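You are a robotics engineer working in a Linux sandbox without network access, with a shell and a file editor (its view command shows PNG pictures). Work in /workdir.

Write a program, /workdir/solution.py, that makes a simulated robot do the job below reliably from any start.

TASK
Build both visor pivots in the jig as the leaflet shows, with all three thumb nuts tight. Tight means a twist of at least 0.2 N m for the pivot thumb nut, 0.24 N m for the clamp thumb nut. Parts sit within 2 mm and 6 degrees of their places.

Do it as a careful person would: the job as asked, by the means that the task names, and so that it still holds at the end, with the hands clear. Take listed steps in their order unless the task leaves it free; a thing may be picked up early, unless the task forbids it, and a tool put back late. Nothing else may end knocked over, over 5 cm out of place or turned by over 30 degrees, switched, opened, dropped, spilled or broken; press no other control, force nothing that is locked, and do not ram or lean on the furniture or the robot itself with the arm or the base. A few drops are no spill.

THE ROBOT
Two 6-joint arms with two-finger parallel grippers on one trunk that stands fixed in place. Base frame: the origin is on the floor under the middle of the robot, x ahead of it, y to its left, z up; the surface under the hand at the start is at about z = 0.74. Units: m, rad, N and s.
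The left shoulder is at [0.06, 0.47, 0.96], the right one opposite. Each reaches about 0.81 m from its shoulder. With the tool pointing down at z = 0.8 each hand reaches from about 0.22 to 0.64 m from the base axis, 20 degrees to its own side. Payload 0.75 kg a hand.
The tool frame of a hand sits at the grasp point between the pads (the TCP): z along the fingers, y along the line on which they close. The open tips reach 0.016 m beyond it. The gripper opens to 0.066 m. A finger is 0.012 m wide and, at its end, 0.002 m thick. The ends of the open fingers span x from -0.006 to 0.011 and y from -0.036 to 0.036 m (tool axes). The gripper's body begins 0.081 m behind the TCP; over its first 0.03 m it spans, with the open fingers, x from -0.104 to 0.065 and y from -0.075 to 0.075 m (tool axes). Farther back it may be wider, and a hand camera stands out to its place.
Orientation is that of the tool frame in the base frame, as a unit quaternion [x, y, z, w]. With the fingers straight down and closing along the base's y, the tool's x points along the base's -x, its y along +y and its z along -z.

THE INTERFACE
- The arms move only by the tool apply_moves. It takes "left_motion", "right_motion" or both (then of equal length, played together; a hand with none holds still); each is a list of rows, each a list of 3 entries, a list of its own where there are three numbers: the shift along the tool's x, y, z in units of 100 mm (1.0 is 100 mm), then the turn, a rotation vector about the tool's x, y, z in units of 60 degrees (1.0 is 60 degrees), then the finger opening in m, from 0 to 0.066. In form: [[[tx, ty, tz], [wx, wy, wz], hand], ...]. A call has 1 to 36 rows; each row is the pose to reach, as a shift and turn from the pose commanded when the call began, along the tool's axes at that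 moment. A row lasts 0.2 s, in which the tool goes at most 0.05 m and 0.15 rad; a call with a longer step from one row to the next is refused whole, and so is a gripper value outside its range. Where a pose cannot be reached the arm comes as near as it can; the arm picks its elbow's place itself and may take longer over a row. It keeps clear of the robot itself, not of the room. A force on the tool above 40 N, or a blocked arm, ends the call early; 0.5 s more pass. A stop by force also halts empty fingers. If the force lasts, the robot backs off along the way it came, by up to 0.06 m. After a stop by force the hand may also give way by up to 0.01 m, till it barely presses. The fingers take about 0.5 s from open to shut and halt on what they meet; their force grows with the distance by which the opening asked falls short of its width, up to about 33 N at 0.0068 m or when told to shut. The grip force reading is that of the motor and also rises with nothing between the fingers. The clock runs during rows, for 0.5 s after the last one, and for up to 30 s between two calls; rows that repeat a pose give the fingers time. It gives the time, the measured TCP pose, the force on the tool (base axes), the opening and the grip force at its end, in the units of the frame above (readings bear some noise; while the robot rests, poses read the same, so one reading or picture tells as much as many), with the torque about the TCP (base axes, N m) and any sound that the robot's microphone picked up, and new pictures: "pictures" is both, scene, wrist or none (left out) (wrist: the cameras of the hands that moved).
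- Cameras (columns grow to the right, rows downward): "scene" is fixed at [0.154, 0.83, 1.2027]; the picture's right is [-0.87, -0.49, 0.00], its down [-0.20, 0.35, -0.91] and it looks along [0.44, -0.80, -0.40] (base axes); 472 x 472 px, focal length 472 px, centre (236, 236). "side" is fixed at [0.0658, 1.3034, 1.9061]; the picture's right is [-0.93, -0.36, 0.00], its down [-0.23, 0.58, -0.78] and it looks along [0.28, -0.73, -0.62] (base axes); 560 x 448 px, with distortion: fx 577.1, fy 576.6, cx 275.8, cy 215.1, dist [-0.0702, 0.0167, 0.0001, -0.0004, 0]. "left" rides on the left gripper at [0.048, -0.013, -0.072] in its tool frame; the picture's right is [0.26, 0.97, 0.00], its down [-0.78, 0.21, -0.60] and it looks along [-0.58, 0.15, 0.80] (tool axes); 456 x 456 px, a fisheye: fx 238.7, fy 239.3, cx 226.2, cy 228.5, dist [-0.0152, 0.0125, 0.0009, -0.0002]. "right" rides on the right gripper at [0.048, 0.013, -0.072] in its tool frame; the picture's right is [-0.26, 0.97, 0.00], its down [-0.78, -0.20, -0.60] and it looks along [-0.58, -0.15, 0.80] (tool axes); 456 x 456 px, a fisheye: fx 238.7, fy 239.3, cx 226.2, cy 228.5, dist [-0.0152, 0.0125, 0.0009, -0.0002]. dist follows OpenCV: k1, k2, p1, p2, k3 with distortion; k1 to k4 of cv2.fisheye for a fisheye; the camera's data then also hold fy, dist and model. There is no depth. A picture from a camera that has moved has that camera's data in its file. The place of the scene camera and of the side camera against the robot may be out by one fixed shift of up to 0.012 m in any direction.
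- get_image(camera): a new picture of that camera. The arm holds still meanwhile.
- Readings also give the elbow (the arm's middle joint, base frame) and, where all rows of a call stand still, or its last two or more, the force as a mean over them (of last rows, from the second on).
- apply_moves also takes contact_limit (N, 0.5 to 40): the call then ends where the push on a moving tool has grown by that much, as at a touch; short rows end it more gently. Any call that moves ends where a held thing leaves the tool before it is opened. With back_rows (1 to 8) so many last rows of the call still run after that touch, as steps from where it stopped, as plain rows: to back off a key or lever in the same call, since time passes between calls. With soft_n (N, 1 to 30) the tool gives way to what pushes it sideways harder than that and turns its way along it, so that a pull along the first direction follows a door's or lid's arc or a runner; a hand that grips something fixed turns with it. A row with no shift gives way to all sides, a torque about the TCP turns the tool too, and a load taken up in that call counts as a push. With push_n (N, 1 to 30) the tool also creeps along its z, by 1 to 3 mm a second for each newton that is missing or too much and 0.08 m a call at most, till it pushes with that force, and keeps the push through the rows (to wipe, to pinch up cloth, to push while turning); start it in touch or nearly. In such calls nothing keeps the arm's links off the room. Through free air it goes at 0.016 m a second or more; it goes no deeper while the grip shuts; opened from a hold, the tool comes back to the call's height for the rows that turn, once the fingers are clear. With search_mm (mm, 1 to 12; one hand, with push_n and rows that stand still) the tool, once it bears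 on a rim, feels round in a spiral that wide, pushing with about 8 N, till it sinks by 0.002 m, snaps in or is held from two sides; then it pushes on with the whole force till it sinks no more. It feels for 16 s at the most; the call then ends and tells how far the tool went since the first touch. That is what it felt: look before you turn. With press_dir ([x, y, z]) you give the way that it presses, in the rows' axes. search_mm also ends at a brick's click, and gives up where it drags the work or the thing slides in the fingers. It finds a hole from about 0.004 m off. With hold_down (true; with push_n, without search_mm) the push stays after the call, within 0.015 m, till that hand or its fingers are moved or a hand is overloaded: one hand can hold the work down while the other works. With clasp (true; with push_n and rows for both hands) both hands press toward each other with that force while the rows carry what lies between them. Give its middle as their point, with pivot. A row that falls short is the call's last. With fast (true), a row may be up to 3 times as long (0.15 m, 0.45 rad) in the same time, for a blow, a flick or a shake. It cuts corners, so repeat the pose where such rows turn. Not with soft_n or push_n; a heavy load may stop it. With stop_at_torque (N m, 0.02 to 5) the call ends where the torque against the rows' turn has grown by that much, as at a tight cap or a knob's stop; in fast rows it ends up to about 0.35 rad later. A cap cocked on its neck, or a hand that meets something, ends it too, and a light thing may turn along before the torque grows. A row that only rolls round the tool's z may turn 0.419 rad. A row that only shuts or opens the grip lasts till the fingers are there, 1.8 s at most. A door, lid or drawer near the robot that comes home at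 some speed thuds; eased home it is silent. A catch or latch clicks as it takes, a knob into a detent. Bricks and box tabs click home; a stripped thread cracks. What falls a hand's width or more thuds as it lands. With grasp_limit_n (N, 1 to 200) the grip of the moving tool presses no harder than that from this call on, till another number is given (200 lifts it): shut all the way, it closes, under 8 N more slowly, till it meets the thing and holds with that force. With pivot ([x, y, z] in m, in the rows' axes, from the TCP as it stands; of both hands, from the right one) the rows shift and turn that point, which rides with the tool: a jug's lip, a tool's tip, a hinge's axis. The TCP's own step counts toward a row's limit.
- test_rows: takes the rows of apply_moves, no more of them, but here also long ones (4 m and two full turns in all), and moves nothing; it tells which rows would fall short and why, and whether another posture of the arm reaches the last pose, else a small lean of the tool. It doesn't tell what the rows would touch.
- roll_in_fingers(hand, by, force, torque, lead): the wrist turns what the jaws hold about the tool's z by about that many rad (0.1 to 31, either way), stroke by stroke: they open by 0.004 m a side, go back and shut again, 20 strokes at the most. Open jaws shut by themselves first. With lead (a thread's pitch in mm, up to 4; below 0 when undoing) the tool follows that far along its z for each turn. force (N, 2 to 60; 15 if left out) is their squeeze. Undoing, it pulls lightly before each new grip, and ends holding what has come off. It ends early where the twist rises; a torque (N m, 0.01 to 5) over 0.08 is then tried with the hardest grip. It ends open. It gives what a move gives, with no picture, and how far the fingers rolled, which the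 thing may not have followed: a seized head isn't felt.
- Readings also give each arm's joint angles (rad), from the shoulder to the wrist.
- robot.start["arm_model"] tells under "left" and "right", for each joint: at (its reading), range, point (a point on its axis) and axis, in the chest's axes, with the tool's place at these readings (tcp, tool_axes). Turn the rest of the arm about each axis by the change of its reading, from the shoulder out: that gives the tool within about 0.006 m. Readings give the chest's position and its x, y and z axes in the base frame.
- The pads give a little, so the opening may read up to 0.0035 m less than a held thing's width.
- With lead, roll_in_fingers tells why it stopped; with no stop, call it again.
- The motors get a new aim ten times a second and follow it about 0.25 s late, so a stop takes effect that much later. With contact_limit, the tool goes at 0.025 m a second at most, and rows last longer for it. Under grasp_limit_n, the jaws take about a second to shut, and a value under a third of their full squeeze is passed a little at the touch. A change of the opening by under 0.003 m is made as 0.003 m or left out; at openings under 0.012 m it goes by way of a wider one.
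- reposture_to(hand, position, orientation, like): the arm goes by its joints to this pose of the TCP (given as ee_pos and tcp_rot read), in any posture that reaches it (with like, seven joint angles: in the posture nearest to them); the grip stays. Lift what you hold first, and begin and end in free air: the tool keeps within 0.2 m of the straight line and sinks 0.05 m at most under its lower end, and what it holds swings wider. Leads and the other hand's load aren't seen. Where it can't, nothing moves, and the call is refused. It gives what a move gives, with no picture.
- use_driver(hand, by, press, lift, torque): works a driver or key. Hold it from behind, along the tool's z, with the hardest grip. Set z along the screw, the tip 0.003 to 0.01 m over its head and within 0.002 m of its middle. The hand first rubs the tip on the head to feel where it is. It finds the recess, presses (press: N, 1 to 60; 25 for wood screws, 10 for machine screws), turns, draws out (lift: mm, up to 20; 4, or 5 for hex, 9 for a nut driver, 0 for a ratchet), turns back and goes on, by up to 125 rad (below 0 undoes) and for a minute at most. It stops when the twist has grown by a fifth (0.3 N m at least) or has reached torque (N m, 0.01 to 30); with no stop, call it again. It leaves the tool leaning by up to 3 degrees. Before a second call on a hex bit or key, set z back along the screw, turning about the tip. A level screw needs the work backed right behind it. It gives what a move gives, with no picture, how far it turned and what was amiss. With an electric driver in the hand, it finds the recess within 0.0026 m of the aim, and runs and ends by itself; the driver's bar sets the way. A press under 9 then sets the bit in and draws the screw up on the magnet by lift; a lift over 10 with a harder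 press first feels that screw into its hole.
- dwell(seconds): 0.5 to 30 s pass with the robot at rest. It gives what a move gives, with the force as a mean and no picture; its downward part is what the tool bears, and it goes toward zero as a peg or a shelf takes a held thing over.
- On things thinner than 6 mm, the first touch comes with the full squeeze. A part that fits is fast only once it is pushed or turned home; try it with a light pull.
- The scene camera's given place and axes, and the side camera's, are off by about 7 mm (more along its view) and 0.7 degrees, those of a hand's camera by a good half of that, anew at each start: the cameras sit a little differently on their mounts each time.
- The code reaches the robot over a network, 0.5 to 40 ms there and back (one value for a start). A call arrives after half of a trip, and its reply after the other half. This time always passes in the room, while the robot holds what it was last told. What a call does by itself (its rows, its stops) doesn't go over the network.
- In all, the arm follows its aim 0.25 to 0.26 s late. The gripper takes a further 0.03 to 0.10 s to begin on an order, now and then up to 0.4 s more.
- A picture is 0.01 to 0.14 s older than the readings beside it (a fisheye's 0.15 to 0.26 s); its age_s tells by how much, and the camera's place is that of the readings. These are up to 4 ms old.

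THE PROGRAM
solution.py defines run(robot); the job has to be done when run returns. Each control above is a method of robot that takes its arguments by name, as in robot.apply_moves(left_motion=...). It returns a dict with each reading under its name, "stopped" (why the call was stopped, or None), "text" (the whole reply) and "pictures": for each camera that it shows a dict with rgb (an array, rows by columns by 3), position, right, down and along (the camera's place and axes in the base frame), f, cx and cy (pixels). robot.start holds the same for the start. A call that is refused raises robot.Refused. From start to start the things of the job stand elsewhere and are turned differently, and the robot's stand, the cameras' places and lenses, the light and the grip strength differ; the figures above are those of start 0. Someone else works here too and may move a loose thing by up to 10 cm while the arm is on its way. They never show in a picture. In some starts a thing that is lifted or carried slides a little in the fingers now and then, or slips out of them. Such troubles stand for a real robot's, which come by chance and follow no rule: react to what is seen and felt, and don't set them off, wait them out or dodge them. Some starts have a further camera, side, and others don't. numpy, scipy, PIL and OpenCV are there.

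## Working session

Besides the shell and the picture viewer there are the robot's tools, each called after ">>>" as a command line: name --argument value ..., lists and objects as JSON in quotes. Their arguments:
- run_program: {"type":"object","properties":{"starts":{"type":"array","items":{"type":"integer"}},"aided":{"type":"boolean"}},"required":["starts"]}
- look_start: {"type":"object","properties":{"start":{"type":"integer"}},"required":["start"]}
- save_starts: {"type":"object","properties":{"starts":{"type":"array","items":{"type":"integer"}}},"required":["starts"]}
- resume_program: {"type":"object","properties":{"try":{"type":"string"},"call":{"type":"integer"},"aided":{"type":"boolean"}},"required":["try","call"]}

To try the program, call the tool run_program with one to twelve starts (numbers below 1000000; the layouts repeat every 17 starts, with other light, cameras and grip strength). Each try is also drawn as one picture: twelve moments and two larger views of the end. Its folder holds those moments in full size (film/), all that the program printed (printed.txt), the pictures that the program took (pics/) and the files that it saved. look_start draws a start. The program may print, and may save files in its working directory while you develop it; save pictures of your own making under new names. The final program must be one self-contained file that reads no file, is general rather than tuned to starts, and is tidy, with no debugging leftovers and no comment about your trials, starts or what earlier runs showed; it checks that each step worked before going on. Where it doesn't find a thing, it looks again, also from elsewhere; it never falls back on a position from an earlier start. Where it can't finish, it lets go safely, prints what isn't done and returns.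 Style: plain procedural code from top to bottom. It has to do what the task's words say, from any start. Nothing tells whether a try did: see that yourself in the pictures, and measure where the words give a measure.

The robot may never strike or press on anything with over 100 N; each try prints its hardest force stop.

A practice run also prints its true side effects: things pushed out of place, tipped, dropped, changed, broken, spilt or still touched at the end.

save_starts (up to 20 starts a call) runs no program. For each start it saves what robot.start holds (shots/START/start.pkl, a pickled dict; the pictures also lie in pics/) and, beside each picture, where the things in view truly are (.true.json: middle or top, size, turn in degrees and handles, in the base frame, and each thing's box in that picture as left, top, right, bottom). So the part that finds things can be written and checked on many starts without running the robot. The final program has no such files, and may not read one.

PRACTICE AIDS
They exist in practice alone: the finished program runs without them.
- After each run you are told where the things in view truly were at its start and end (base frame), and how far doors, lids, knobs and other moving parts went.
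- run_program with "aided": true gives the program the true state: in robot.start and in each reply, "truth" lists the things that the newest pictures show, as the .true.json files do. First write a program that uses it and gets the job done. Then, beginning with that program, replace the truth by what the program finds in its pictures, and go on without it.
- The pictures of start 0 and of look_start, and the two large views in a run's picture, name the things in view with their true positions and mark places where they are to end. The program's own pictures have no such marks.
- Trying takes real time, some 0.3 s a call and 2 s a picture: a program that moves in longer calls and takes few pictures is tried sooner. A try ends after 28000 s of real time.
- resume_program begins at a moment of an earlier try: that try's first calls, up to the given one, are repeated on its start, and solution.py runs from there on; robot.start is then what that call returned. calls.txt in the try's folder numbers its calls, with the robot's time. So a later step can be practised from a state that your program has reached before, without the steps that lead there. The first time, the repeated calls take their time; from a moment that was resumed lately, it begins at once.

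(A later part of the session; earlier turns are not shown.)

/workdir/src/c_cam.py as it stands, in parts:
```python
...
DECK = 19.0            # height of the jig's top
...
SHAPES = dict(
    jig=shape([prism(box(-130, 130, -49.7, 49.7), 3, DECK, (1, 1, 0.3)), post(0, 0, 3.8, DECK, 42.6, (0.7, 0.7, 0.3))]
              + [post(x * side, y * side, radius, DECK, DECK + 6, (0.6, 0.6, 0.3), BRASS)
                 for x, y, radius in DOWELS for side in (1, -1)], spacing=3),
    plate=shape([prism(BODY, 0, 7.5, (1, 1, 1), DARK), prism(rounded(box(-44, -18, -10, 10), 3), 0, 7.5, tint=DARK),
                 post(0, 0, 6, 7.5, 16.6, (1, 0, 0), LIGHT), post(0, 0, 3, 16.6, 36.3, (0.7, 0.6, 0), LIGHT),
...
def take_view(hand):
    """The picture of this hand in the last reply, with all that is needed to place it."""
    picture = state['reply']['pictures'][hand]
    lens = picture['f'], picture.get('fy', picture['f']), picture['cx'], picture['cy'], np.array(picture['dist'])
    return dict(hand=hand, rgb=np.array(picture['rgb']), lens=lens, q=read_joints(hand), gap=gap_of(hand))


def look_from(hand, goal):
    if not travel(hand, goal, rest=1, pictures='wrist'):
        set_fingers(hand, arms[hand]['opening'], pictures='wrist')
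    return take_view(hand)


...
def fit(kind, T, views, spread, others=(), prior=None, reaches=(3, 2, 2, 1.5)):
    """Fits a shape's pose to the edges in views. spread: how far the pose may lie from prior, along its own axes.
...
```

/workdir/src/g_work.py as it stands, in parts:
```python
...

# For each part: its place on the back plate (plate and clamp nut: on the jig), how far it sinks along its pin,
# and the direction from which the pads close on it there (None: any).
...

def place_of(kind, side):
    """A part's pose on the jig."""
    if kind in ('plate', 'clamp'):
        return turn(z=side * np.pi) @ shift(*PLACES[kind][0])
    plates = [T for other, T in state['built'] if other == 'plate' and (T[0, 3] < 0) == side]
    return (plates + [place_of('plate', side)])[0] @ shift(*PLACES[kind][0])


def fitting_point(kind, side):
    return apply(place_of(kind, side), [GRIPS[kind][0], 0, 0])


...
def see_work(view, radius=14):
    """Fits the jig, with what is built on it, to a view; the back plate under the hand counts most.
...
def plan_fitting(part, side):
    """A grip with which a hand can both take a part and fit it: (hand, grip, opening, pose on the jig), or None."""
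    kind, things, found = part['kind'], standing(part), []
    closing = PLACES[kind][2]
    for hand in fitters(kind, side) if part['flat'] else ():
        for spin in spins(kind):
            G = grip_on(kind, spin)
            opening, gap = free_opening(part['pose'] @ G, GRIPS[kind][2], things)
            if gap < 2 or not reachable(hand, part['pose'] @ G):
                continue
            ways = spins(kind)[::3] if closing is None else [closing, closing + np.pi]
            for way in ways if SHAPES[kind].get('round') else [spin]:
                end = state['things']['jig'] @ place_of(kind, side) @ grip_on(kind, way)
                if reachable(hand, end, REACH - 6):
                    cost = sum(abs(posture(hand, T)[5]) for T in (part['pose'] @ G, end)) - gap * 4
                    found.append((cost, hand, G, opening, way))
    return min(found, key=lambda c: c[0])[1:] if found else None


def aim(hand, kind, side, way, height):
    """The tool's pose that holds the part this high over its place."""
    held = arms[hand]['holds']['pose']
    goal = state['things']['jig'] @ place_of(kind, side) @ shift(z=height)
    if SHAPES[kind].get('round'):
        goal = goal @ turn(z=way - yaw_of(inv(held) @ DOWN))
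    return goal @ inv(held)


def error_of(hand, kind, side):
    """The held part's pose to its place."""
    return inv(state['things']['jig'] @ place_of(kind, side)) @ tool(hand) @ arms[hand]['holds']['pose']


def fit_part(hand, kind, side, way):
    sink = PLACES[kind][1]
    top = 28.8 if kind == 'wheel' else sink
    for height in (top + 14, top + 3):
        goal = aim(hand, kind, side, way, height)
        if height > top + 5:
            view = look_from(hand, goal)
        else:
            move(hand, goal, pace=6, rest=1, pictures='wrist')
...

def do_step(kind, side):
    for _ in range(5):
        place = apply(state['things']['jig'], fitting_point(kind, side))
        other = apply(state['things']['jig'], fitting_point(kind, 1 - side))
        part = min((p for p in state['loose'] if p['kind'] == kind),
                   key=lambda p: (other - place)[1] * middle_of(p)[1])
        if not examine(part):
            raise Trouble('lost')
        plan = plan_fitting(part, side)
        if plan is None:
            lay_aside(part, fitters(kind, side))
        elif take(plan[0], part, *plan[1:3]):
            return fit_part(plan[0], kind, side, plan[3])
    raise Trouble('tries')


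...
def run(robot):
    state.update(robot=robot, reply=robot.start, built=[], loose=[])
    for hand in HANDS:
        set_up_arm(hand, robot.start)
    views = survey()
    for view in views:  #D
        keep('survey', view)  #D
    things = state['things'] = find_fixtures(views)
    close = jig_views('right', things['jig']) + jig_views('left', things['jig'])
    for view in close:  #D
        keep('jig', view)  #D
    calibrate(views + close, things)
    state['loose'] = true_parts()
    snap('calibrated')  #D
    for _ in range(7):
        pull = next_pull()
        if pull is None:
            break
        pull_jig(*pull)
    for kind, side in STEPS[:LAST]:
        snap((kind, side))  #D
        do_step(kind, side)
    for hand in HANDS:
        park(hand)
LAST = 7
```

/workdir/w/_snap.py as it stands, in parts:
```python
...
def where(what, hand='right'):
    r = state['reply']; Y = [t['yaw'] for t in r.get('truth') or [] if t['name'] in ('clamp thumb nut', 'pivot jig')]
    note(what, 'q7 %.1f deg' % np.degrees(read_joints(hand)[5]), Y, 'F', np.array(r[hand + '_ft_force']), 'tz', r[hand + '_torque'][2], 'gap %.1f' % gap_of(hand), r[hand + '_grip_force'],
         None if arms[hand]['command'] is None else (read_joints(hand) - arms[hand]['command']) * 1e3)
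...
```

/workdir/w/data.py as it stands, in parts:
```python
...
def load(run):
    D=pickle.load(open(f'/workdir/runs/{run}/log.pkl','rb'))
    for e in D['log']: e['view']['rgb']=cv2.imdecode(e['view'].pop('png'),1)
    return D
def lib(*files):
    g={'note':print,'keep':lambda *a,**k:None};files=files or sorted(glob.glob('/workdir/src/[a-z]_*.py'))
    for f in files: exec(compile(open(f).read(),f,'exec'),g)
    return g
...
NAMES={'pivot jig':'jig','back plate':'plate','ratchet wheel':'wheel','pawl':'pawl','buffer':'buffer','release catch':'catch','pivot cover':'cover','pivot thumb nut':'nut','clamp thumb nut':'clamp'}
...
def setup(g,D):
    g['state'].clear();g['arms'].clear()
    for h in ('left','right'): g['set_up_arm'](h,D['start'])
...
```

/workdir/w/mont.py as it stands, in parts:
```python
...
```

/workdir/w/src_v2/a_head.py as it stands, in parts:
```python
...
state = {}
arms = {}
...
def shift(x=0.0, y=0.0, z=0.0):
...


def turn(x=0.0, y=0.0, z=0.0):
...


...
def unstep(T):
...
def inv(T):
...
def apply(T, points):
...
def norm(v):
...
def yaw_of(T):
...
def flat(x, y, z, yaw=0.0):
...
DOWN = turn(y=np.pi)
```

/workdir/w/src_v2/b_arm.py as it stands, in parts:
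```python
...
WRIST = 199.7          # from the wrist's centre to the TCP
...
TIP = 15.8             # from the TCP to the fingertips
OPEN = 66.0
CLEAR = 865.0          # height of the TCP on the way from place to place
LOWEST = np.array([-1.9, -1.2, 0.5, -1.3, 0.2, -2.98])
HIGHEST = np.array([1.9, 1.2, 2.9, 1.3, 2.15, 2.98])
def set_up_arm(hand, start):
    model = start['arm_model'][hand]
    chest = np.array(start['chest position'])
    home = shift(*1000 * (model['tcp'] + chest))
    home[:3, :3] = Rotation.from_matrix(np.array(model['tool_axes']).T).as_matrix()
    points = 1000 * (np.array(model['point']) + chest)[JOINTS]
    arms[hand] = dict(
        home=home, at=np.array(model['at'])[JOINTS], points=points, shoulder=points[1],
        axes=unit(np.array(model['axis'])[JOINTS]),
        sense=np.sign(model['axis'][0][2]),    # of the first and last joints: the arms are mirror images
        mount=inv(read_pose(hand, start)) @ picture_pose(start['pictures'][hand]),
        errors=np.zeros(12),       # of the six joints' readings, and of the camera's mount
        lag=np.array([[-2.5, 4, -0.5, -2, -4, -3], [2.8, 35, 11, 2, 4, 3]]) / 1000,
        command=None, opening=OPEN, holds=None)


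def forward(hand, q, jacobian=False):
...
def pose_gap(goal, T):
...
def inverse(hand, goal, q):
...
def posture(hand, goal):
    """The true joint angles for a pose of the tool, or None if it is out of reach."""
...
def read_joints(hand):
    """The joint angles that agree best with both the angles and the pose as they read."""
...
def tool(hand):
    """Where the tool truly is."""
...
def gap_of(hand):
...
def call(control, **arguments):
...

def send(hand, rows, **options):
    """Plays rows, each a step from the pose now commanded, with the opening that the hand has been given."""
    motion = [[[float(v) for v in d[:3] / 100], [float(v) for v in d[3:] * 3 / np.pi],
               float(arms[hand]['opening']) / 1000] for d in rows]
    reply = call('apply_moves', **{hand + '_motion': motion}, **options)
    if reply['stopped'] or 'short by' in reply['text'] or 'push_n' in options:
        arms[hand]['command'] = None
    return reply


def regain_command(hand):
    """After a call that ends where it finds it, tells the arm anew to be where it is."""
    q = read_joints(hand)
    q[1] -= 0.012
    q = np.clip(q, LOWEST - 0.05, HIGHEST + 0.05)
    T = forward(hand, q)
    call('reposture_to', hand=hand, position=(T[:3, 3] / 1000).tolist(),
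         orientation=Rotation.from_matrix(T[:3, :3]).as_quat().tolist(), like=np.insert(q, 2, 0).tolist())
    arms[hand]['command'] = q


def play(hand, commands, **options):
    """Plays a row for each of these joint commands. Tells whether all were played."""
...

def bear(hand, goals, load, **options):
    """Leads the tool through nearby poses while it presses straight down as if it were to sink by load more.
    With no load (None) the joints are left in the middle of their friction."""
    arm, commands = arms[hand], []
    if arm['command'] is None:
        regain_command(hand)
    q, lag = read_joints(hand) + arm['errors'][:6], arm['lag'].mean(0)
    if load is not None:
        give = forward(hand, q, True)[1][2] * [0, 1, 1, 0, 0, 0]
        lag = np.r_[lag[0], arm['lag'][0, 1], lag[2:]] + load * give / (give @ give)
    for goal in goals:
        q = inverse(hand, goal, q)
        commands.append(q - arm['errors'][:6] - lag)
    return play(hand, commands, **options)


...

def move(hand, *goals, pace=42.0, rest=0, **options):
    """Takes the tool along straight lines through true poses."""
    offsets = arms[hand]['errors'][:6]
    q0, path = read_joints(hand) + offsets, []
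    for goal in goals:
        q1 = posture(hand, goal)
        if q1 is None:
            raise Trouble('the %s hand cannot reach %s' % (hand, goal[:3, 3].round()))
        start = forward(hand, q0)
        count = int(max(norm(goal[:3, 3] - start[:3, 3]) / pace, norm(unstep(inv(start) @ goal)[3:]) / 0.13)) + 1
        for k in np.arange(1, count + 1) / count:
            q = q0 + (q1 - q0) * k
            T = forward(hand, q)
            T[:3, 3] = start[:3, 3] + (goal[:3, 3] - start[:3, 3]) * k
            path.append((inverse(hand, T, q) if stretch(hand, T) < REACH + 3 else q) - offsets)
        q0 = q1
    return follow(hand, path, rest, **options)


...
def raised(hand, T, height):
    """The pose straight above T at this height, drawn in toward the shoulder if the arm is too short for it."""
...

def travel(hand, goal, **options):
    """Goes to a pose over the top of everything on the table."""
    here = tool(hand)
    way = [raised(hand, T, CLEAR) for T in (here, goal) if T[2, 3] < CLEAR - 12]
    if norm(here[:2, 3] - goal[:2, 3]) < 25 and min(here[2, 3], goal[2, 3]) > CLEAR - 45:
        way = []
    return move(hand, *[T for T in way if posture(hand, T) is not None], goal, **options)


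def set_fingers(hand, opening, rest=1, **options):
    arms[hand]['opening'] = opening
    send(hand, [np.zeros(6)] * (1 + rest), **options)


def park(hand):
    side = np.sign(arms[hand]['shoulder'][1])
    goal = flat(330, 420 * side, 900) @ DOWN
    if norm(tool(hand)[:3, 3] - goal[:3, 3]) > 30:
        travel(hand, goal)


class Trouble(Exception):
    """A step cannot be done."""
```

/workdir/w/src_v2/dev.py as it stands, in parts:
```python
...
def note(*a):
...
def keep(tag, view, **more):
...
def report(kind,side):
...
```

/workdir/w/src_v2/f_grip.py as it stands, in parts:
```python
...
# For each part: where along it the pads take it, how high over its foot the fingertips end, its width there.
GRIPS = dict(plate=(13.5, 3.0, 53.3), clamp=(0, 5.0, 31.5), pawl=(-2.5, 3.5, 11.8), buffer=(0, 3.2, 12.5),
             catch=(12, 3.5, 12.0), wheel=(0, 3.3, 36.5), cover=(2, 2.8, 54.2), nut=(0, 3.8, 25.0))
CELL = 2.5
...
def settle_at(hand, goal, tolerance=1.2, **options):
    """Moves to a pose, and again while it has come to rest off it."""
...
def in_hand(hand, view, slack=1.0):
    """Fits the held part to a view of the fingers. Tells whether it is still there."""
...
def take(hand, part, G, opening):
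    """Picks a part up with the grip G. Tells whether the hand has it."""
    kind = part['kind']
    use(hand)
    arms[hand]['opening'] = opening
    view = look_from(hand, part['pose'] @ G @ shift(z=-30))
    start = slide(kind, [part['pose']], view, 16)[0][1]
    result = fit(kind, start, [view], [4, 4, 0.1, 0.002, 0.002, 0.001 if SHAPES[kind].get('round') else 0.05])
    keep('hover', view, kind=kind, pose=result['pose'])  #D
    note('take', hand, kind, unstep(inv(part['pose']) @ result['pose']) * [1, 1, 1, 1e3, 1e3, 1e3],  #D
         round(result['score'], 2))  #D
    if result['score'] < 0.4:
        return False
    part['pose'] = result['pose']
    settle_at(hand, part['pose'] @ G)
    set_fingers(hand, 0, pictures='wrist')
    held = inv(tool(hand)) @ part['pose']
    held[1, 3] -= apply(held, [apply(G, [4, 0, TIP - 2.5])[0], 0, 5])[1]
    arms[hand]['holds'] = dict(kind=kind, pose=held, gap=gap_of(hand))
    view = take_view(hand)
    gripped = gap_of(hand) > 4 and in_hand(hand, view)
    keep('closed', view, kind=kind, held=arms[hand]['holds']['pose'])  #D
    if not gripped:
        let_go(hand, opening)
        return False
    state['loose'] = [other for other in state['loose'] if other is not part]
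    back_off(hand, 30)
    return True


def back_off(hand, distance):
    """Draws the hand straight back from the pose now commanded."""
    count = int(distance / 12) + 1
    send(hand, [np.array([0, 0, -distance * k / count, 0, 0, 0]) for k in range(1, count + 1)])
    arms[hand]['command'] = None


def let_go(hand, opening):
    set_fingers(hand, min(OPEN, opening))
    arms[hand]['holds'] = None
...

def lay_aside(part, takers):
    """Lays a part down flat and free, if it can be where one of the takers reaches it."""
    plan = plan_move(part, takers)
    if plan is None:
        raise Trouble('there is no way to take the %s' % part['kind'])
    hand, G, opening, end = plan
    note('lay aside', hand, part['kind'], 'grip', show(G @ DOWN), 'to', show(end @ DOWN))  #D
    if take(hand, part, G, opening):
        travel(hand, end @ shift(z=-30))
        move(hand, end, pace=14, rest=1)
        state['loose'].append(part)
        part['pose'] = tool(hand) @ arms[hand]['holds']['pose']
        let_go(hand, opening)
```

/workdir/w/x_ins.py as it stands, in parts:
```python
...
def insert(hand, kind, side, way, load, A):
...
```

View /workdir/w/a.png

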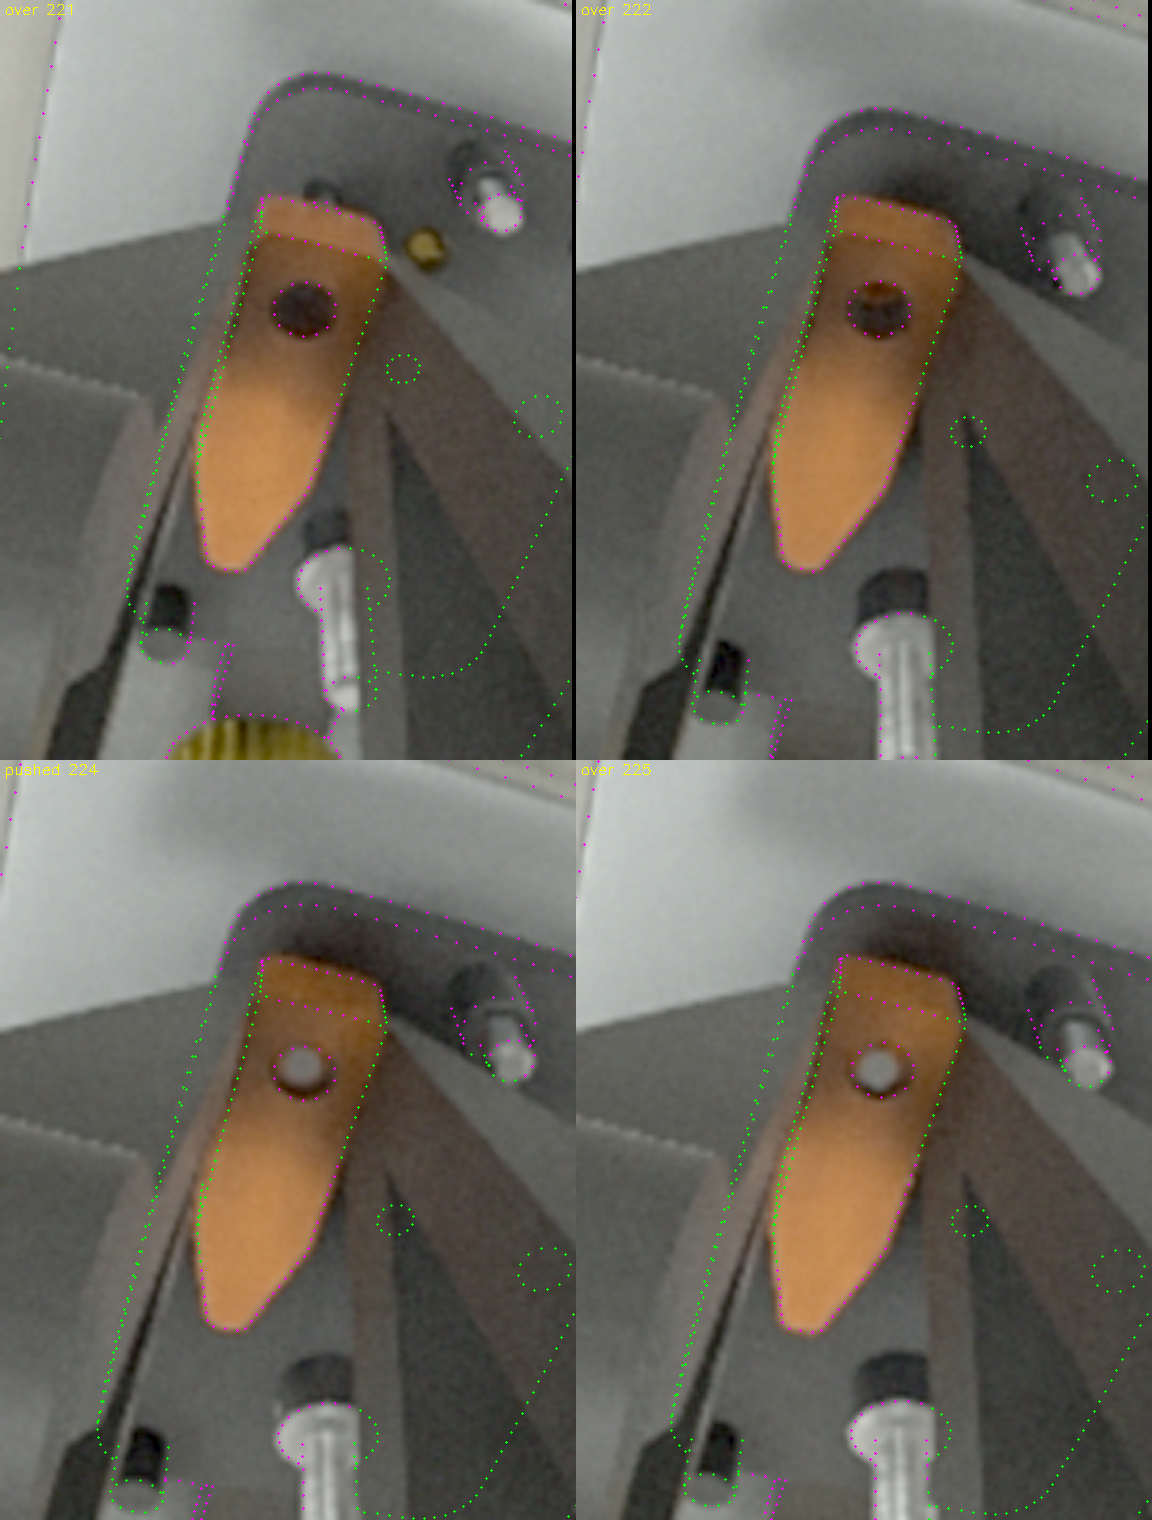

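```bash
cd /workdir && export OMP_NUM_THREADS=1 OPENBLAS_NUM_THREADS=1 && grep TRUE runs/015_start1/dbg.txt | grep -v clamp; cat > w/t_lag.py <<'E'
import sys;sys.path.insert(0,'w')
from data import *
g=lib();G=type('G',(),g)
for r in sys.argv[1:]:
    D=pickle.load(open(f'runs/{r}/log.pkl','rb'))
    if not D.get('moves'): continue
    setup(g,D)
    for hand in ('left','right'):
        M=[m for m in D['moves'] if m[0]==hand]
        if len(M)<8: continue
        reach=np.array([G.norm((G.apply(G.forward(hand,m[6]),[0,0,-200])-G.arms[hand]['shoulder'])[:2]) for m in M]);lag=np.array([m[6]-m[5] for m in M])*1e3;run=np.array([m[4] for m in M])
        s=r+' '+hand[0]
        for sign in (1,-1):
            k=run[:,1]*sign>0.02
            s+=' | '+('down' if sign>0 else 'up')+' '+' '.join('%d:%d'%(a/10,b) for a,b in sorted(zip(reach[k],lag[k,1]))[::max(1,k.sum()//9)])
        print(s)
E
python w/t_lag.py 011_start1 012_start22 013_start1 013_start22 015_start1
```

```text
[92 189s] TRUE plate 0 [-0.4 -0.3  0.   0.   0.   0. ] 0
[128 241s] TRUE plate 1 [ 1. -0.  0.  0.  0.  0.] 0
[237 418s] TRUE pawl 0 [0.7 0.1 0.5 0.  0.  0. ] 0
012_start22 l | down 27:8 44:5 44:-7 46:-5 50:5 55:0 56:5 56:0 57:11 57:1 | up 27:34 30:24
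012_start22 r | down 44:0 47:4 50:10 51:4 52:8 52:10 54:5 54:10 56:13 57:4 | up 27:28 36:38
013_start1 l | down 24:-3 32:5 40:20 47:-1 48:5 53:10 55:8 56:-8 57:10 | up 27:24 27:26 27:29 27:30 27:26 30:32
013_start1 r | down 27:-5 37:14 39:8 44:1 46:9 47:8 49:2 51:11 54:0 55:13 56:11 57:7 | up 26:25 26:21 26:23 26:26 27:28 36:32 40:39 40:39 53:43
013_start22 l | down 27:9 44:-7 45:2 50:4 55:6 55:5 55:12 56:4 57:11 | up 26:27 27:38 30:22
013_start22 r | down 44:1 46:5 50:10 51:2 52:8 52:10 54:7 54:9 56:16 56:17 57:7 57:0 57:9 | up 26:30 27:30 36:36 49:43Traceback (most recent call last):
  File "/workdir/w/t_lag.py", line 7, in <module>
    setup(g,D)
    ~~~~~^^^^^
  File "/workdir/w/data.py", line 28, in setup
    for h in ('left','right'): g['set_up_arm'](h,D['start'])
                               ~~~~~~~~~~~~~~~^^^^^^^^^^^^^^
  File "/workdir/src/b_arm.py", line 25, in set_up_arm
    mount=inv(read_pose(hand, start)) @ picture_pose(start['pictures'][hand]),
                                                     ~~~~~~~~~~~~~~~~~^^^^^^
KeyError: 'right'
```

```bash
cd /workdir && grep -h "  >" runs/00[89]_*/dbg.txt runs/01*/dbg.txt | sed 's/^\[[0-9]* [0-9]*s\] *//' | cut -c1-170 | sed 's/[0-9.-]\+/N/g' | sort | uniq -c | sort -rn | head -30; python - <<'E'
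import sys;sys.path.insert(0,'w')
from data import *
import json
for f in sorted(glob.glob('shots/*/pics/*scene*.true.json'))[:1]:
    print(f); T=json.load(open(f)); print(type(T)); 
    L=T if isinstance(T,list) else T.get('things') or list(T.values())[0]
    for t in L: print(t['name'],t['centre'],t['size'])
print(glob.glob('shots/*'))
E
```

```text
      4 > apply_moves ['the right tool went since the first touch: [N, N, N]']
      4 > apply_moves None ['stops so far: N, the hardest at N N']
      2 > roll_in_fingers ['stopped: the force on the tool changed by as much as was asked; the commanded pose is now the measured one', 'fingers rolled: N', 'strokes: N']
      2 > reposture_to None ['stops so far: N, the hardest at N N']
      2 > apply_moves stopped in row N (right hand): the held thing left the tool; the commanded pose is now the measured one ['stopped in row N (right hand): the held thing left
      2 > apply_moves ['the left tool went since the first touch: [N, N, N]']
      2 > apply_moves ['stopped in row N (left hand): the force on the tool passed its limit at N N (the readings are from after the stop); the commanded pose is now the measure
      1 > roll_in_fingers ['fingers rolled: N', 'strokes: N']
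      1 > roll_in_fingers ['fingers rolled: N', 'strokes: N', 'stopped: the arm has no room for the strokes']
      1 > apply_moves stopped in row N (left hand): the force on the tool passed its limit at N N (the readings are from after the stop); the commanded pose is now the measured 
      1 > apply_moves ['the left tool went since the first touch: [N, N, N]', 'stopped in row N (left hand): it sank and bears again, or is held from two sides; 
      1 > apply_moves ['stopped in row N (right hand): the torque grew by the amount asked; the commanded pose is now the measured one']
      1 > apply_moves ['stopped in row N (right hand): the held thing left the tool; the commanded pose is now the measured one']
      1 > apply_moves None ['the left tool went since the first touch: [N, N, N]']
shots/0/pics/000_scene.true.json
<class 'dict'>
pivot jig [0.505, -0.012, 0.761] [0.26, 0.1, 0.043]
back plate [0.421, 0.226, 0.766] [0.104, 0.055, 0.037]
ratchet wheel [0.538, 0.171, 0.749] [0.037, 0.037, 0.009]
pawl [0.606, 0.204, 0.752] [0.04, 0.012, 0.009]
buffer [0.353, 0.33, 0.744] [0.013, 0.012, 0.009]
release catch [0.475, 0.405, 0.756] [0.056, 0.012, 0.016]
pivot cover [0.591, 0.415, 0.752] [0.084, 0.055, 0.008]
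back plate [0.415, -0.255, 0.766] [0.104, 0.055, 0.037]
ratchet wheel [0.508, -0.212, 0.752] [0.037, 0.037, 0.009]
pawl [0.623, -0.327, 0.75] [0.04, 0.012, 0.009]
buffer [0.428, -0.169, 0.744] [0.013, 0.012, 0.009]
release catch [0.342, -0.415, 0.748] [0.056, 0.012, 0.016]
pivot cover [0.601, -0.22, 0.752] [0.084, 0.055, 0.008]
pivot thumb nut [0.574, 0.302, 0.753] [0.026, 0.026, 0.011]
pivot thumb nut [0.541, -0.316, 0.753] [0.026, 0.026, 0.011]
clamp thumb nut [0.453, -0.396, 0.756] [0.032, 0.032, 0.016]
['shots/3', 'shots/8', 'shots/5', 'shots/9', 'shots/2', 'shots/11', 'shots/13', 'shots/6', 'shots/14', 'shots/7', 'shots/0', 'shots/10', 'shots/15', 'shots/12', 'shots/16', 'shots/4', 'shots/1']
```

```bash
cd /workdir && grep -B3 "left the tool" runs/0*/dbg.txt | cut -c1-190; python - <<'E'
import sys;sys.path.insert(0,'w')
from data import *
import json
for k in range(17):
    L={}
    for f in glob.glob(f'shots/{k}/pics/*.true.json'):
        T=json.load(open(f))
        for t in list(T.values())[0] if 'things' not in T else T['things']: L[t['name'],tuple(t['centre'])]=t
    L=list(L.values());P=[t for t in L if t['name'] in NAMES and t['name']!='pivot jig'];J=[t for t in L if t['name']=='pivot jig'][0]
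    c=np.array([t['centre'] for t in P])*1e3
    print(k,len(P),'jig',np.array(J['centre'][:2])*1e3,J['yaw'],'x',c[:,0].min(),c[:,0].max(),'y',c[:,1].min(),c[:,1].max(),'tilted',[(NAMES[t['name']],t['tilt']) for t in P if t.get('tilt',0)>3],set(t['name'] for t in L)-set(NAMES))
E
```

```text
runs/010_start1/dbg.txt-[37 104s] draw right [475.  -45.5 770.8] [array([-35.,   0.,   0.]), array([-70,   0,   0])] 0.12
runs/010_start1/dbg.txt-[38 105s]    arrive [ 2.3  1.1  0.6  1.3 -3.4 -0.9]
runs/010_start1/dbg.txt-[39 106s]    again  [ 1.1  1.2  2.3  5.  -0.6 -4.7]
runs/010_start1/dbg.txt:[41 110s]   > apply_moves stopped in row 7 (right hand): the held thing left the tool; the commanded pose is now the measured one ['stopped in row 7 (right hand): the
--
runs/010_start22/dbg.txt-[34 94s] draw right [534.6 -35.2 769.6] [array([-65.,   0.,   0.]), array([-130,   10,    0])] 0.36
runs/010_start22/dbg.txt-[35 96s]    arrive [ 1.7  1.4  5.1 10.6 -4.3  1.9]
runs/010_start22/dbg.txt-[36 97s]    again  [ 1.6  1.3  4.7  7.2 -8.   1.3]
runs/010_start22/dbg.txt:[38 100s]   > apply_moves stopped in row 5 (right hand): the held thing left the tool; the commanded pose is now the measured one ['stopped in row 5 (right hand): th
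--
runs/013_start1/dbg.txt-[86 205s]    arrive [ 2.4  0.   1.   6.4 -7.4  3.6]
runs/013_start1/dbg.txt-[87 206s]    again  [-0.5 -1.   0.4 -1.1  2.5 -7.2]
runs/013_start1/dbg.txt-[88 207s]    in hand plate [  0.4  -0.5   0.5  -0.5 -11.5  -3.4] 0.83 0.92 gap 52.2
runs/013_start1/dbg.txt:[91 211s]   > apply_moves ['stopped in row 4 (right hand): the held thing left the tool; the commanded pose is now the measured one']
0 15 jig [505. -12.] -24.0 x 342.0 623.0 y -415.0 415.0 tilted [('wheel', 16), ('pawl', 17)] set()
1 15 jig [476. -48.] 134.0 x 293.0 586.0 y -426.0 374.0 tilted [('cover', 12)] set()
2 15 jig [481. 202.] -156.0 x 307.0 588.0 y -268.0 578.0 tilted [('wheel', 25), ('nut', 29), ('clamp', 28)] set()
3 15 jig [546.  -5.] 0.0 x 300.0 578.0 y -378.0 465.0 tilted [('catch', 22), ('pawl', 21), ('clamp', 21)] set()
4 15 jig [507.  35.] -13.0 x 360.0 616.0 y -436.0 400.0 tilted [('catch', 16), ('cover', 8), ('plate', 13)] set()
5 15 jig [531. -32.] -84.0 x 300.0 561.0 y -484.0 388.0 tilted [('wheel', 26), ('catch', 22), ('clamp', 20)] set()
6 15 jig [460.  50.] -90.0 x 311.0 567.0 y -322.0 462.0 tilted [('pawl', 13), ('catch', 16), ('nut', 23)] set()
7 15 jig [464. 109.] 149.0 x 293.0 588.0 y -358.0 482.0 tilted [('catch', 12), ('clamp', 14)] set()
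8 15 jig [510.   0.] -90.0 x 350.0 637.0 y -419.0 383.0 tilted [('pawl', 37), ('cover', 10)] set()
9 15 jig [460. 118.] -126.0 x 298.0 583.0 y -344.0 521.0 tilted [('catch', 12), ('cover', 10), ('nut', 43)] set()
10 15 jig [420.  74.] 176.0 x 309.0 589.0 y -293.0 582.0 tilted [('pawl', 90), ('cover', 9), ('catch', 10), ('nut', 32), ('clamp', 23)] set()
11 15 jig [513.  84.] -163.0 x 341.0 611.0 y -257.0 574.0 tilted [] set()
12 15 jig [ 428. -132.] 175.0 x 290.0 547.0 y -464.0 388.0 tilted [] set()
13 15 jig [425.  89.] 158.0 x 255.0 524.0 y -345.0 520.0 tilted [('cover', 8), ('catch', 13)] set()
14 15 jig [473. 122.] 119.0 x 304.0 587.0 y -287.0 603.0 tilted [('buffer', 180), ('clamp', 24)] set()
15 15 jig [484.  27.] 5.0 x 311.0 580.0 y -397.0 483.0 tilted [('cover', 12)] set()
16 15 jig [460.  50.] -90.0 x 320.0 571.0 y -387.0 471.0 tilted [('cover', 13), ('clamp', 19)] set()
```

```bash
cd /workdir && python - <<'E'
s=open('src/b_arm.py').read()
s=s.replace('''        lag=np.array([[-2.5, 4, -0.5, -2, -4, -3], [2.8, 35, 11, 2, 4, 3]]) / 1000,
''','''        lag=np.array([[-2.5, 6, -0.5, -2, -4, -3], [2.8, 43, 11, 2, 4, 3]]) / 1000,
        landing=np.array([2, 6, 6, -1, 1, 2]) / 1000, landings=1,
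''')
old=s[s.index("def send("):s.index("def regain_command")]
s=s.replace(old,'''def send(hand, rows, **options):
    """Plays rows, each a step from the pose now commanded, with the opening that the hand has been given."""
    arm = arms[hand]
    motion = [[[float(v) for v in d[:3] / 100], [float(v) for v in d[3:] * 3 / np.pi], float(arm['opening']) / 1000]
              for d in rows]
    reply = call('apply_moves', **{hand + '_motion': motion}, **options)
    if reply['stopped'] or 'short by' in reply['text']:
        arm['command'] = None
    if arm['holds'] and ('left the tool' in reply['text'] or gap_of(hand) < arm['holds']['gap'] - 5):
        raise Trouble('the %s slipped out of the fingers' % release(hand, known=False)['kind'])
    return reply


def release(hand, known=True):
    """Books what the hand held as a loose part again."""
    hold, arms[hand]['holds'] = arms[hand]['holds'], None
    state['loose'].append(dict(kind=hold['kind'], pose=tool(hand) @ hold['pose'], flat=known))
    return state['loose'][-1]


''')
old=s[s.index("def bear("):s.index("def move(")]
s=s.replace(old,'''def lags(hand, q):
    """How far friction and weight hold the joints off their commands as they rise (first row) and as they fall."""
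    reach = norm((apply(forward(hand, q), [0, 0, -WRIST]) - arms[hand]['shoulder'])[:2])
    return arms[hand]['lag'] + np.outer([30e-6, 68e-6], np.eye(6)[1]) * (reach - 500)


def bear(hand, goals, load, **options):
    """Leads the tool through nearby poses while it presses straight down as if it were to sink by load more.
    With no load (None) the joints are left in the middle of their friction."""
    arm, commands = arms[hand], []
    if arm['command'] is None:
        regain_command(hand)
    q = read_joints(hand) + arm['errors'][:6]
    lag = lags(hand, q).mean(0)
    if load is not None:
        give = forward(hand, q, True)[1][2] * [0, 1, 1, 0, 0, 0]
        lag = np.r_[lag[0], lags(hand, q)[0, 1], lag[2:]] + load * give / (give @ give)
    for goal in goals:
        q = inverse(hand, goal, q)
        commands.append(q - arm['errors'][:6] - lag)
    return play(hand, commands, **options)


def peck(hand, goal, depth, vigour, **options):
    """Lifts the tool, shakes the joints loose and lets it down by the shoulder alone, through a nearby goal and
    by depth further. This way it lands within half a millimetre."""
    arm, shoulder = arms[hand], np.eye(6)[1]
    if arm['command'] is None:
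        regain_command(hand)
    q = inverse(hand, goal, read_joints(hand) + arm['errors'][:6])
    q = q - arm['errors'][:6] - arm['landing'] - shoulder * depth / forward(hand, q, True)[1][2, 1]
    up, swing = -0.06 * shoulder, vigour * np.array([12, 0, -20, 20, 20, 20]) / 1000
    rows = [q + up + swing * k for k in (1, 1, 0.5, 0.2, 0, 0)] + [q + up / 3, q, q]
    if play(hand, [(arm['command'] + rows[0]) / 2] + rows, **options) and vigour == 1:
        arm['landings'] += 1
        arm['landing'] += (read_joints(hand) - q - arm['landing']) * (1 - shoulder) / min(arm['landings'], 4)


def roll(hand, angle, wait=0, **options):
    """Turns the last joint so that the tool rolls to this angle from the middle of its range."""
    arm = arms[hand]
    if arm['command'] is None:
        regain_command(hand)
    by = angle - arm['sense'] * arm['command'][5]
    arm['command'] = np.r_[arm['command'][:5], arm['sense'] * angle]
    shares = np.linspace(0, 1, int(abs(by) / 0.41) + 2)[1:]
    return send(hand, [np.eye(6)[5] * by * k for k in np.r_[[0] * wait, shares, [1] * wait]], **options)


def follow(hand, path, rest=0, **options):
    """Leads the joints through the readings in path, each commanded ahead by what its friction holds back."""
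    arm = arms[hand]
    if arm['command'] is None:
        regain_command(hand)
    last, command, run, commands = read_joints(hand), arm['command'], np.zeros(6), []
    lag = lags(hand, last)
    stuck = np.array([np.minimum(lag[0], last - command), np.maximum(lag[1], last - command)])
    before = last, command, arm['lag'].copy()  #D
    for q in path:
        moves = abs(q - last) > 0.0012
        run = np.where(moves, q - last + run * (run * (q - last) > 0), run)
        lag = lags(hand, q)
        aim = np.where(moves, q - np.where(run > 0, *np.where(abs(run) < 0.03, stuck, lag)), command)
        d = unstep(inv(forward(hand, command)) @ forward(hand, aim))
        count = int(max(norm(d[:3]) / 46, norm(d[3:]) / 0.142)) + 1
        commands += [command + (aim - command) * k / count for k in range(1, count + 1)]
        last, command = np.where(moves, q, last), aim
    if not play(hand, commands + [command] * rest, **options):
        return False
    seen = read_joints(hand) - command
    MOVES.append((hand, before, np.array(path[-3:]), len(path), run, command, read_joints(hand)))  #D
    for side, sign in enumerate((1, -1)):
        change = np.clip(seen - lag[side], -0.012, 0.012) * [0.2, 0.35, 0.15, 0.15, 0.1, 0.2]
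        arm['lag'][side] += change * (run * sign > 0.02)
    return True


''')
old=s[s.index("def travel("):s.index("def set_fingers")]
s=s.replace(old,'''def travel(hand, goal, **options):
    """Goes to a pose over the top of everything on the table."""
    for _ in range(2):
        here = tool(hand)
        way = [raised(hand, T, CLEAR) for T in (here, goal) if T[2, 3] < CLEAR - 12]
        if norm(here[:2, 3] - goal[:2, 3]) < 25 and min(here[2, 3], goal[2, 3]) > CLEAR - 45:
            way = []
        if move(hand, *[T for T in way if posture(hand, T) is not None], goal, **options):
            return
    raise Trouble('the %s arm is stopped on its way' % hand)


def draw_back(hand, distance=34.0, **options):
    """Draws the hand straight back along its fingers."""
    here = tool(hand)
    q = read_joints(hand) + arms[hand]['errors'][:6]
    path = [inverse(hand, here @ shift(z=-d), q) - arms[hand]['errors'][:6] for d in np.r_[2, 6, 11, 20, distance]]
    follow(hand, path, **options)


''')
open('src/b_arm.py','w').write(s)

s=open('src/c_cam.py').read()
s=s.replace('''    if not travel(hand, goal, rest=1, pictures='wrist'):
        set_fingers(hand, arms[hand]['opening'], pictures='wrist')
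    return take_view(hand)
''','''    travel(hand, goal, rest=1, pictures='wrist')
    return take_view(hand)
''')
s=s.replace('''    """The picture of this hand in the last reply, with all that is needed to place it."""
''','''    """The picture of this hand in the last reply, with all that is needed to place it."""
    if state['reply']['stopped'] or hand not in state['reply'].get('pictures', {}):
        set_fingers(hand, arms[hand]['opening'], pictures='wrist')
''')
open('src/c_cam.py','w').write(s)
E
```

```text
(no output)
```

```bash
cd /workdir && python - <<'E'
s=open('src/c_cam.py').read()
s=s.replace("state['reply'].get('pictures', {})","(state['reply'].get('pictures') or ())")
open('src/c_cam.py','w').write(s)

s=open('src/f_grip.py').read()
s=s.replace('''GRIPS = dict(plate=(13.5, 3.0, 53.3), clamp=(0, 5.0, 31.5), pawl=(-2.5, 3.5, 11.8), buffer=(0, 3.2, 12.5),
             catch=(12, 3.5, 12.0), wheel=(0, 3.3, 36.5), cover=(2, 2.8, 54.2), nut=(0, 3.8, 25.0))''',
'''GRIPS = dict(plate=(13.5, 3.0, 53.3), clamp=(0, 5.5, 31.5), pawl=(-3, 3.5, 11.8), buffer=(0, 3.2, 12.5),
             catch=(13.5, 3.5, 12.0), wheel=(0, 3.3, 36.5), cover=(4, 2.8, 54.2), nut=(0, 4.2, 25.0))''')
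old=s[s.index("    settle_at(hand, part['pose'] @ G)\n"):s.index("def lay_aside")]
s=s.replace(old,'''    settle_at(hand, part['pose'] @ G)
    set_fingers(hand, 0, pictures='wrist', grasp_limit_n=200)
    held = inv(tool(hand)) @ part['pose']
    held[1, 3] -= apply(held, [apply(G, [4, 0, TIP - 2.5])[0], 0, 5])[1]
    view = take_view(hand)
    arms[hand]['holds'] = dict(kind=kind, pose=held, gap=gap_of(hand))
    state['loose'] = [other for other in state['loose'] if other is not part]
    gripped = gap_of(hand) > 4 and in_hand(hand, view)
    keep('closed', view, kind=kind, held=arms[hand]['holds']['pose'])  #D
    if gripped:
        draw_back(hand)
    else:
        let_go(hand, opening)
    return gripped


def let_go(hand, opening):
    """Opens the fingers and draws them back from what they held."""
    if arms[hand]['holds']:
        release(hand)
    set_fingers(hand, min(OPEN, opening))
    draw_back(hand)


''')
s=s.replace('''        state['loose'].append(part)
        part['pose'] = tool(hand) @ arms[hand]['holds']['pose']
''','')
open('src/f_grip.py','w').write(s)

s=open('src/g_work.py').read()
old=s[s.index("# For each part: its place"):s.index("STEPS =")]
s=s.replace(old,'''# For each part: its place on the back plate (plate and clamp nut: on the jig), the direction from which the pads
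# close on it there (None: any), and the pins that it meets on its way down, each as the part's height over its
# place when it meets the pin, the place of the hole along the part, and how freely the arm may shake then.
PLACES = dict(plate=((54, 0, DECK), 0, [(6.0, 0, 1)]),
              clamp=((0, 0, 26.5), None, [(16.5, 0, 1)]),
              pawl=((47, 16, 7.5), 0, [(7.6, 0, 1)]),
              buffer=((32, 2, 7.5), np.pi / 2, [(7.6, 0, 1)]),
              catch=((30, -16, 7.5), 0, [(7.6, 10, 1)]),
              wheel=((0, 0, 7.5), 0, [(28.8, 0, 1), (9.1, 0, 0.6)]),
              cover=((0, 0, 17.3), 0, [(19.0, 0, 1), (6.0, 56, 0.4)]),
              nut=((0, 0, 24.8), None, [(11.5, 0, 1)]))
TWISTS = dict(clamp=0.40, nut=0.34)      # N m, with a margin over what is asked
''')
old=s[s.index("def place_of("):s.index("def fitting_point")]
s=s.replace(old,'''def place_of(kind, side):
    """A part's pose on the jig."""
    under = np.eye(4) if kind in ('plate', 'clamp') else shift(*PLACES['plate'][0])
    return turn(z=side * np.pi) @ under @ shift(*PLACES[kind][0])


''')
s=s.replace("closing = PLACES[kind][2]","closing = PLACES[kind][1]")
old=s[s.index("def fit_part("):s.index("def do_step(")]
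s=s.replace(old,'''def see_both(hand):
    """Finds the held part and the work in the newest picture."""
    view, kind = take_view(hand), arms[hand]['holds']['kind']
    found = in_hand(hand, view, 2), see_work(view)
    keep('over', view, kind=kind, held=arms[hand]['holds']['pose'], jig=state['things']['jig'],  #D
         built=list(state['built']))  #D
    if not all(found):
        raise Trouble('the %s is not where it should be' % ('jig' if found[0] else kind))


def find_pin(hand, kind, side, way, level, hole, vigour):
    """Sets the held part down on a pin, each time where the hole is then most likely to meet it, till it sinks."""
    line = np.arange(-3, 3.01, 0.2)
    spots = np.stack(np.meshgrid(line * (hole < 30), line), -1)
    chance = np.exp(-(norm(spots) / 1.0) ** 2) + 0.05 * np.exp(-(norm(spots) / 2.5) ** 2)
    for _ in range(14):
        x, y = spots.reshape(-1, 2)[cv2.GaussianBlur(chance, (0, 0), 2.5).argmax()]
        offset = shift(x, y, level) if hole < 30 else flat(0, 0, level, y / hole)
        peck(hand, aim(hand, kind, side, way, offset), 5, vigour, pictures='wrist')
        see_both(hand)
        miss = apply(error_of(hand, kind, side) @ shift(hole), [0, 0, 0]) - [hole, 0, level]
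        note('   peck', level, np.array([x, y]), miss, unstep(error_of(hand, kind, side))[3:] * 1e3,  #D
             'F', np.array(state['reply'][hand + '_ft_force']), arms[hand]['landing'] * 1e3)  #D
        if miss[2] < -2.2:
            return
        chance *= 1 - 0.85 * np.exp(-(norm(spots - miss[:2] * [hole < 30, 1]) / 0.8) ** 4)
    raise Trouble('the %s does not go onto its pin' % kind)


def fit_part(hand, kind, side, way):
    """Carries the held part to its place and pushes it home, or as far as its thread."""
    pins = PLACES[kind][2]
    travel(hand, aim(hand, kind, side, way, shift(z=pins[0][0] + 13)), rest=1, pictures='wrist')
    see_both(hand)
    note('   hover', unstep(error_of(hand, kind, side)) * [1, 1, 1, 1e3, 1e3, 1e3])  #D
    for pin in pins:
        find_pin(hand, kind, side, way, *pin)
    left = error_of(hand, kind, side)[2, 3] - 5 * (kind in TWISTS)
    bear(hand, [shift(z=-d) @ tool(hand) for d in np.r_[np.arange(0, left, 2.5), left, left]], 3)
    note('   home', unstep(error_of(hand, kind, side)) * [1, 1, 1, 1e3, 1e3, 1e3],  #D
         'F', np.array(state['reply'][hand + '_ft_force']))  #D
    bear(hand, [tool(hand)], None)


def on_its_pin(kind, side, view, height=0.0):
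    """Fits a part that should sit this high over its place. Gives its pose to the place, or None."""
    jig = state['things']['jig']
    place, others = jig @ place_of(kind, side), [(other, jig @ T) for other, T in state['built']]
    spread = [0.4, 0.4, 3, 0.02, 0.02, 0.001 if SHAPES[kind].get('round') else 0.1]
    starts = [place @ flat(0, 0, height + z, yaw) for z in (0, 2.5, -2 if height else 6)
              for yaw in ((0, 0.1, -0.1, 0.2) if kind == 'pawl' else (0,))]
    others = [other for other in others if norm(other[1][:3, 3] - place[:3, 3]) > 1]
    result = max((fit(kind, T, [view], spread, others) for T in starts), key=lambda r: r['score'])
    keep('placed', view, kind=kind, pose=result['pose'], jig=jig, built=list(state['built']))  #D
    note('   placed', kind, unstep(inv(place) @ result['pose']) * [1, 1, 1, 1e3, 1e3, 1e3], round(result['score'], 2))  #D
    return inv(place) @ result['pose'] if result['score'] > 0.4 else None


def tighten(hand, twist):
    """Turns a nut on with the hardest grip till the wrist's give shows this twist. Tells whether it came to that."""
    arm = arms[hand]
    if arm['command'] is None:
        regain_command(hand)
    set_fingers(hand, 0, grasp_limit_n=200)
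    for k in range(16):
        angle = arm['sense'] * arm['command'][5] + 0.06
        if angle > HIGHEST[5] or roll(hand, angle)['stopped']:
            break
        felt = WRIST_STIFFNESS * (angle - arm['sense'] * read_joints(hand)[5] - 0.005)
        note('     twist', round(angle, 2), round(felt, 2), state['reply'][hand + '_torque'][2], round(gap_of(hand), 1))  #D
        if felt >= twist:
            return True
        if k > 2 and felt < 0.09:
            break
    return False


def screw_down(hand, kind, side, height):
    """Runs a nut down its stud with a light grip, stroke by stroke, and tightens it."""
    arm, (_, tips, width), trim, heights = arms[hand], GRIPS[kind], 0.0, []

    def over_stud(z):
        point = apply(state['things']['jig'] @ place_of(kind, side), [0, 0, z + tips + TIP])
        return flat(*point, yaw_of(tool(hand) @ DOWN)) @ DOWN

    for _ in range(24):
        arm['opening'] = width + 12
        roll(hand, -2.7, wait=1, pictures='wrist')
        view = take_view(hand)
        seen = on_its_pin(kind, side, view, height) if see_work(view) else None
        if seen is None:
            raise Trouble('the %s is not on its stud' % kind)
        height = max(0, seen[2, 3])
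        heights.append(height)
        off = pose_gap(over_stud(height), tool(hand))[:3]
        note('    stroke', round(height, 1), off, round(trim, 1))  #D
        report(kind, side)  #D
        trim = np.clip(trim + 0.5 * off[2], -8, 8)
        if abs(off).max() > 2.2:
            peck(hand, over_stud(height), 0, 0.7)
        set_fingers(hand, 0, rest=0, grasp_limit_n=12)
        stalled = len(heights) < 2 or 2.5 < height > heights[-2] - 0.3
        bear(hand, [over_stud(height + trim - 1 - 5 * stalled)], None)
        reply = roll(hand, 2.7 if height > 2.5 else 2.1, stop_at_torque=0.1)
        if (reply['stopped'] or height < 2.5) and tighten(hand, TWISTS[kind]):
            return
        bear(hand, [over_stud(height + trim - 0.8)], None)
    raise Trouble('the %s does not come tight' % kind)


def finish(hand, kind, side):
    """Lets go of a fitted part, or first screws it down, and looks whether it sits in its place."""
    height, arms[hand]['holds'] = error_of(hand, kind, side)[2, 3], None
    if kind in TWISTS:
        screw_down(hand, kind, side, height)
        bear(hand, [tool(hand)], None)
    here = tool(hand)  #D
    let_go(hand, GRIPS[kind][2] + 9)
    note('   risen', (tool(hand) - here)[:3, 3])  #D
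    arms[hand]['opening'] = OPEN
    view = look_from(hand, raised(hand, shift(*tool(hand)[:2, 0] * -10) @ tool(hand), tool(hand)[2, 3] + 5))
    seen = on_its_pin(kind, side, view) if see_work(view) else None
    report(kind, side)  #D
    if seen is None or seen[2, 3] > 2.5:
        raise Trouble('the %s does not sit in its place' % kind)
    state['built'].append((kind, place_of(kind, side)))


''')
s=s.replace('''def aim(hand, kind, side, way, height):
    """The tool's pose that holds the part this high over its place."""
    held = arms[hand]['holds']['pose']
    goal = state['things']['jig'] @ place_of(kind, side) @ shift(z=height)
''','''def aim(hand, kind, side, way, offset):
    """The tool's pose that holds the part at this offset from its place."""
    held = arms[hand]['holds']['pose']
    goal = state['things']['jig'] @ place_of(kind, side) @ offset
''')
s=s.replace("            return fit_part(plan[0], kind, side, plan[3])","            fit_part(plan[0], kind, side, plan[3])\n            return finish(plan[0], kind, side)")
s=s.replace("STEPS[:LAST]","STEPS").replace("LAST = 7\n","")
open('src/g_work.py','w').write(s)
s=open('src/b_arm.py').read()
s=s.replace("OPEN = 66.0\n","WRIST_STIFFNESS = 12.5   # N m for each rad that the last joint trails its command\nOPEN = 66.0\n")
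open('src/b_arm.py','w').write(s)
E
grep -n "back_off" src/*.py; cat w/t_cal.py
```

```text
import sys,time;sys.path.insert(0,'w')
from data import *
g=lib();g['note']=lambda *a:None
for r in sys.argv[1:]:
    D=load(r[5:]);setup(g,D);TT=truths(D)
    jig=[t for t in TT if t['name']=='pivot jig'][0];J=g['flat'](*np.array(jig['centre'][:2])*1e3,740,np.radians(jig['yaw']))
    M=[]
    for h in ('left','right'):
        g['note']=lambda *a:M.extend(a[2:]);g['find_mount'](h,[e['view'] for e in D['log'] if e['tag']=='survey' and e['view']['hand']==h]);g['note']=lambda *a:None
    t0=time.time();th=g['find_fixtures']([e['view'] for e in D['log'] if e['tag'] in('survey','high')]);t1=time.time()
    f=lambda T:np.r_[T[:2,3],np.degrees(g['yaw_of'](T))]
    def err(T): d=f(T)-f(J);d[2]=(d[2]+90)%180-90;return d
    e0=err(th['jig'])
    S=g['calibrate']([e['view'] for e in D['log'] if e['tag'] in('survey','high','jig')],th)
    m=np.array([s['miss'] for s in S])
    print(r[5:],'jig',e0,err(th['jig']),'front',g['state']['front'],'L',f(th['left']),'R',f(th['right']),'n',len(S),sum(s['name']!='jig' for s in S),'miss',np.median(m).round(1),(m>5).sum(),'t %.1f %.1f'%(t1-t0,time.time()-t1))
    print('      ',M[0][:3],M[1],M[2][:3],M[3],*[(g['arms'][h]['errors']*np.repeat([1e3,1e3,1,1e3],3))[[1,2,6,7,8]] for h in ('left','right')])
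    pickle.dump(({h:{k:g['arms'][h][k] for k in('errors','mount')} for h in ('left','right')},th,g['state']['front']),open(r+'/cal.pkl','wb'))
```

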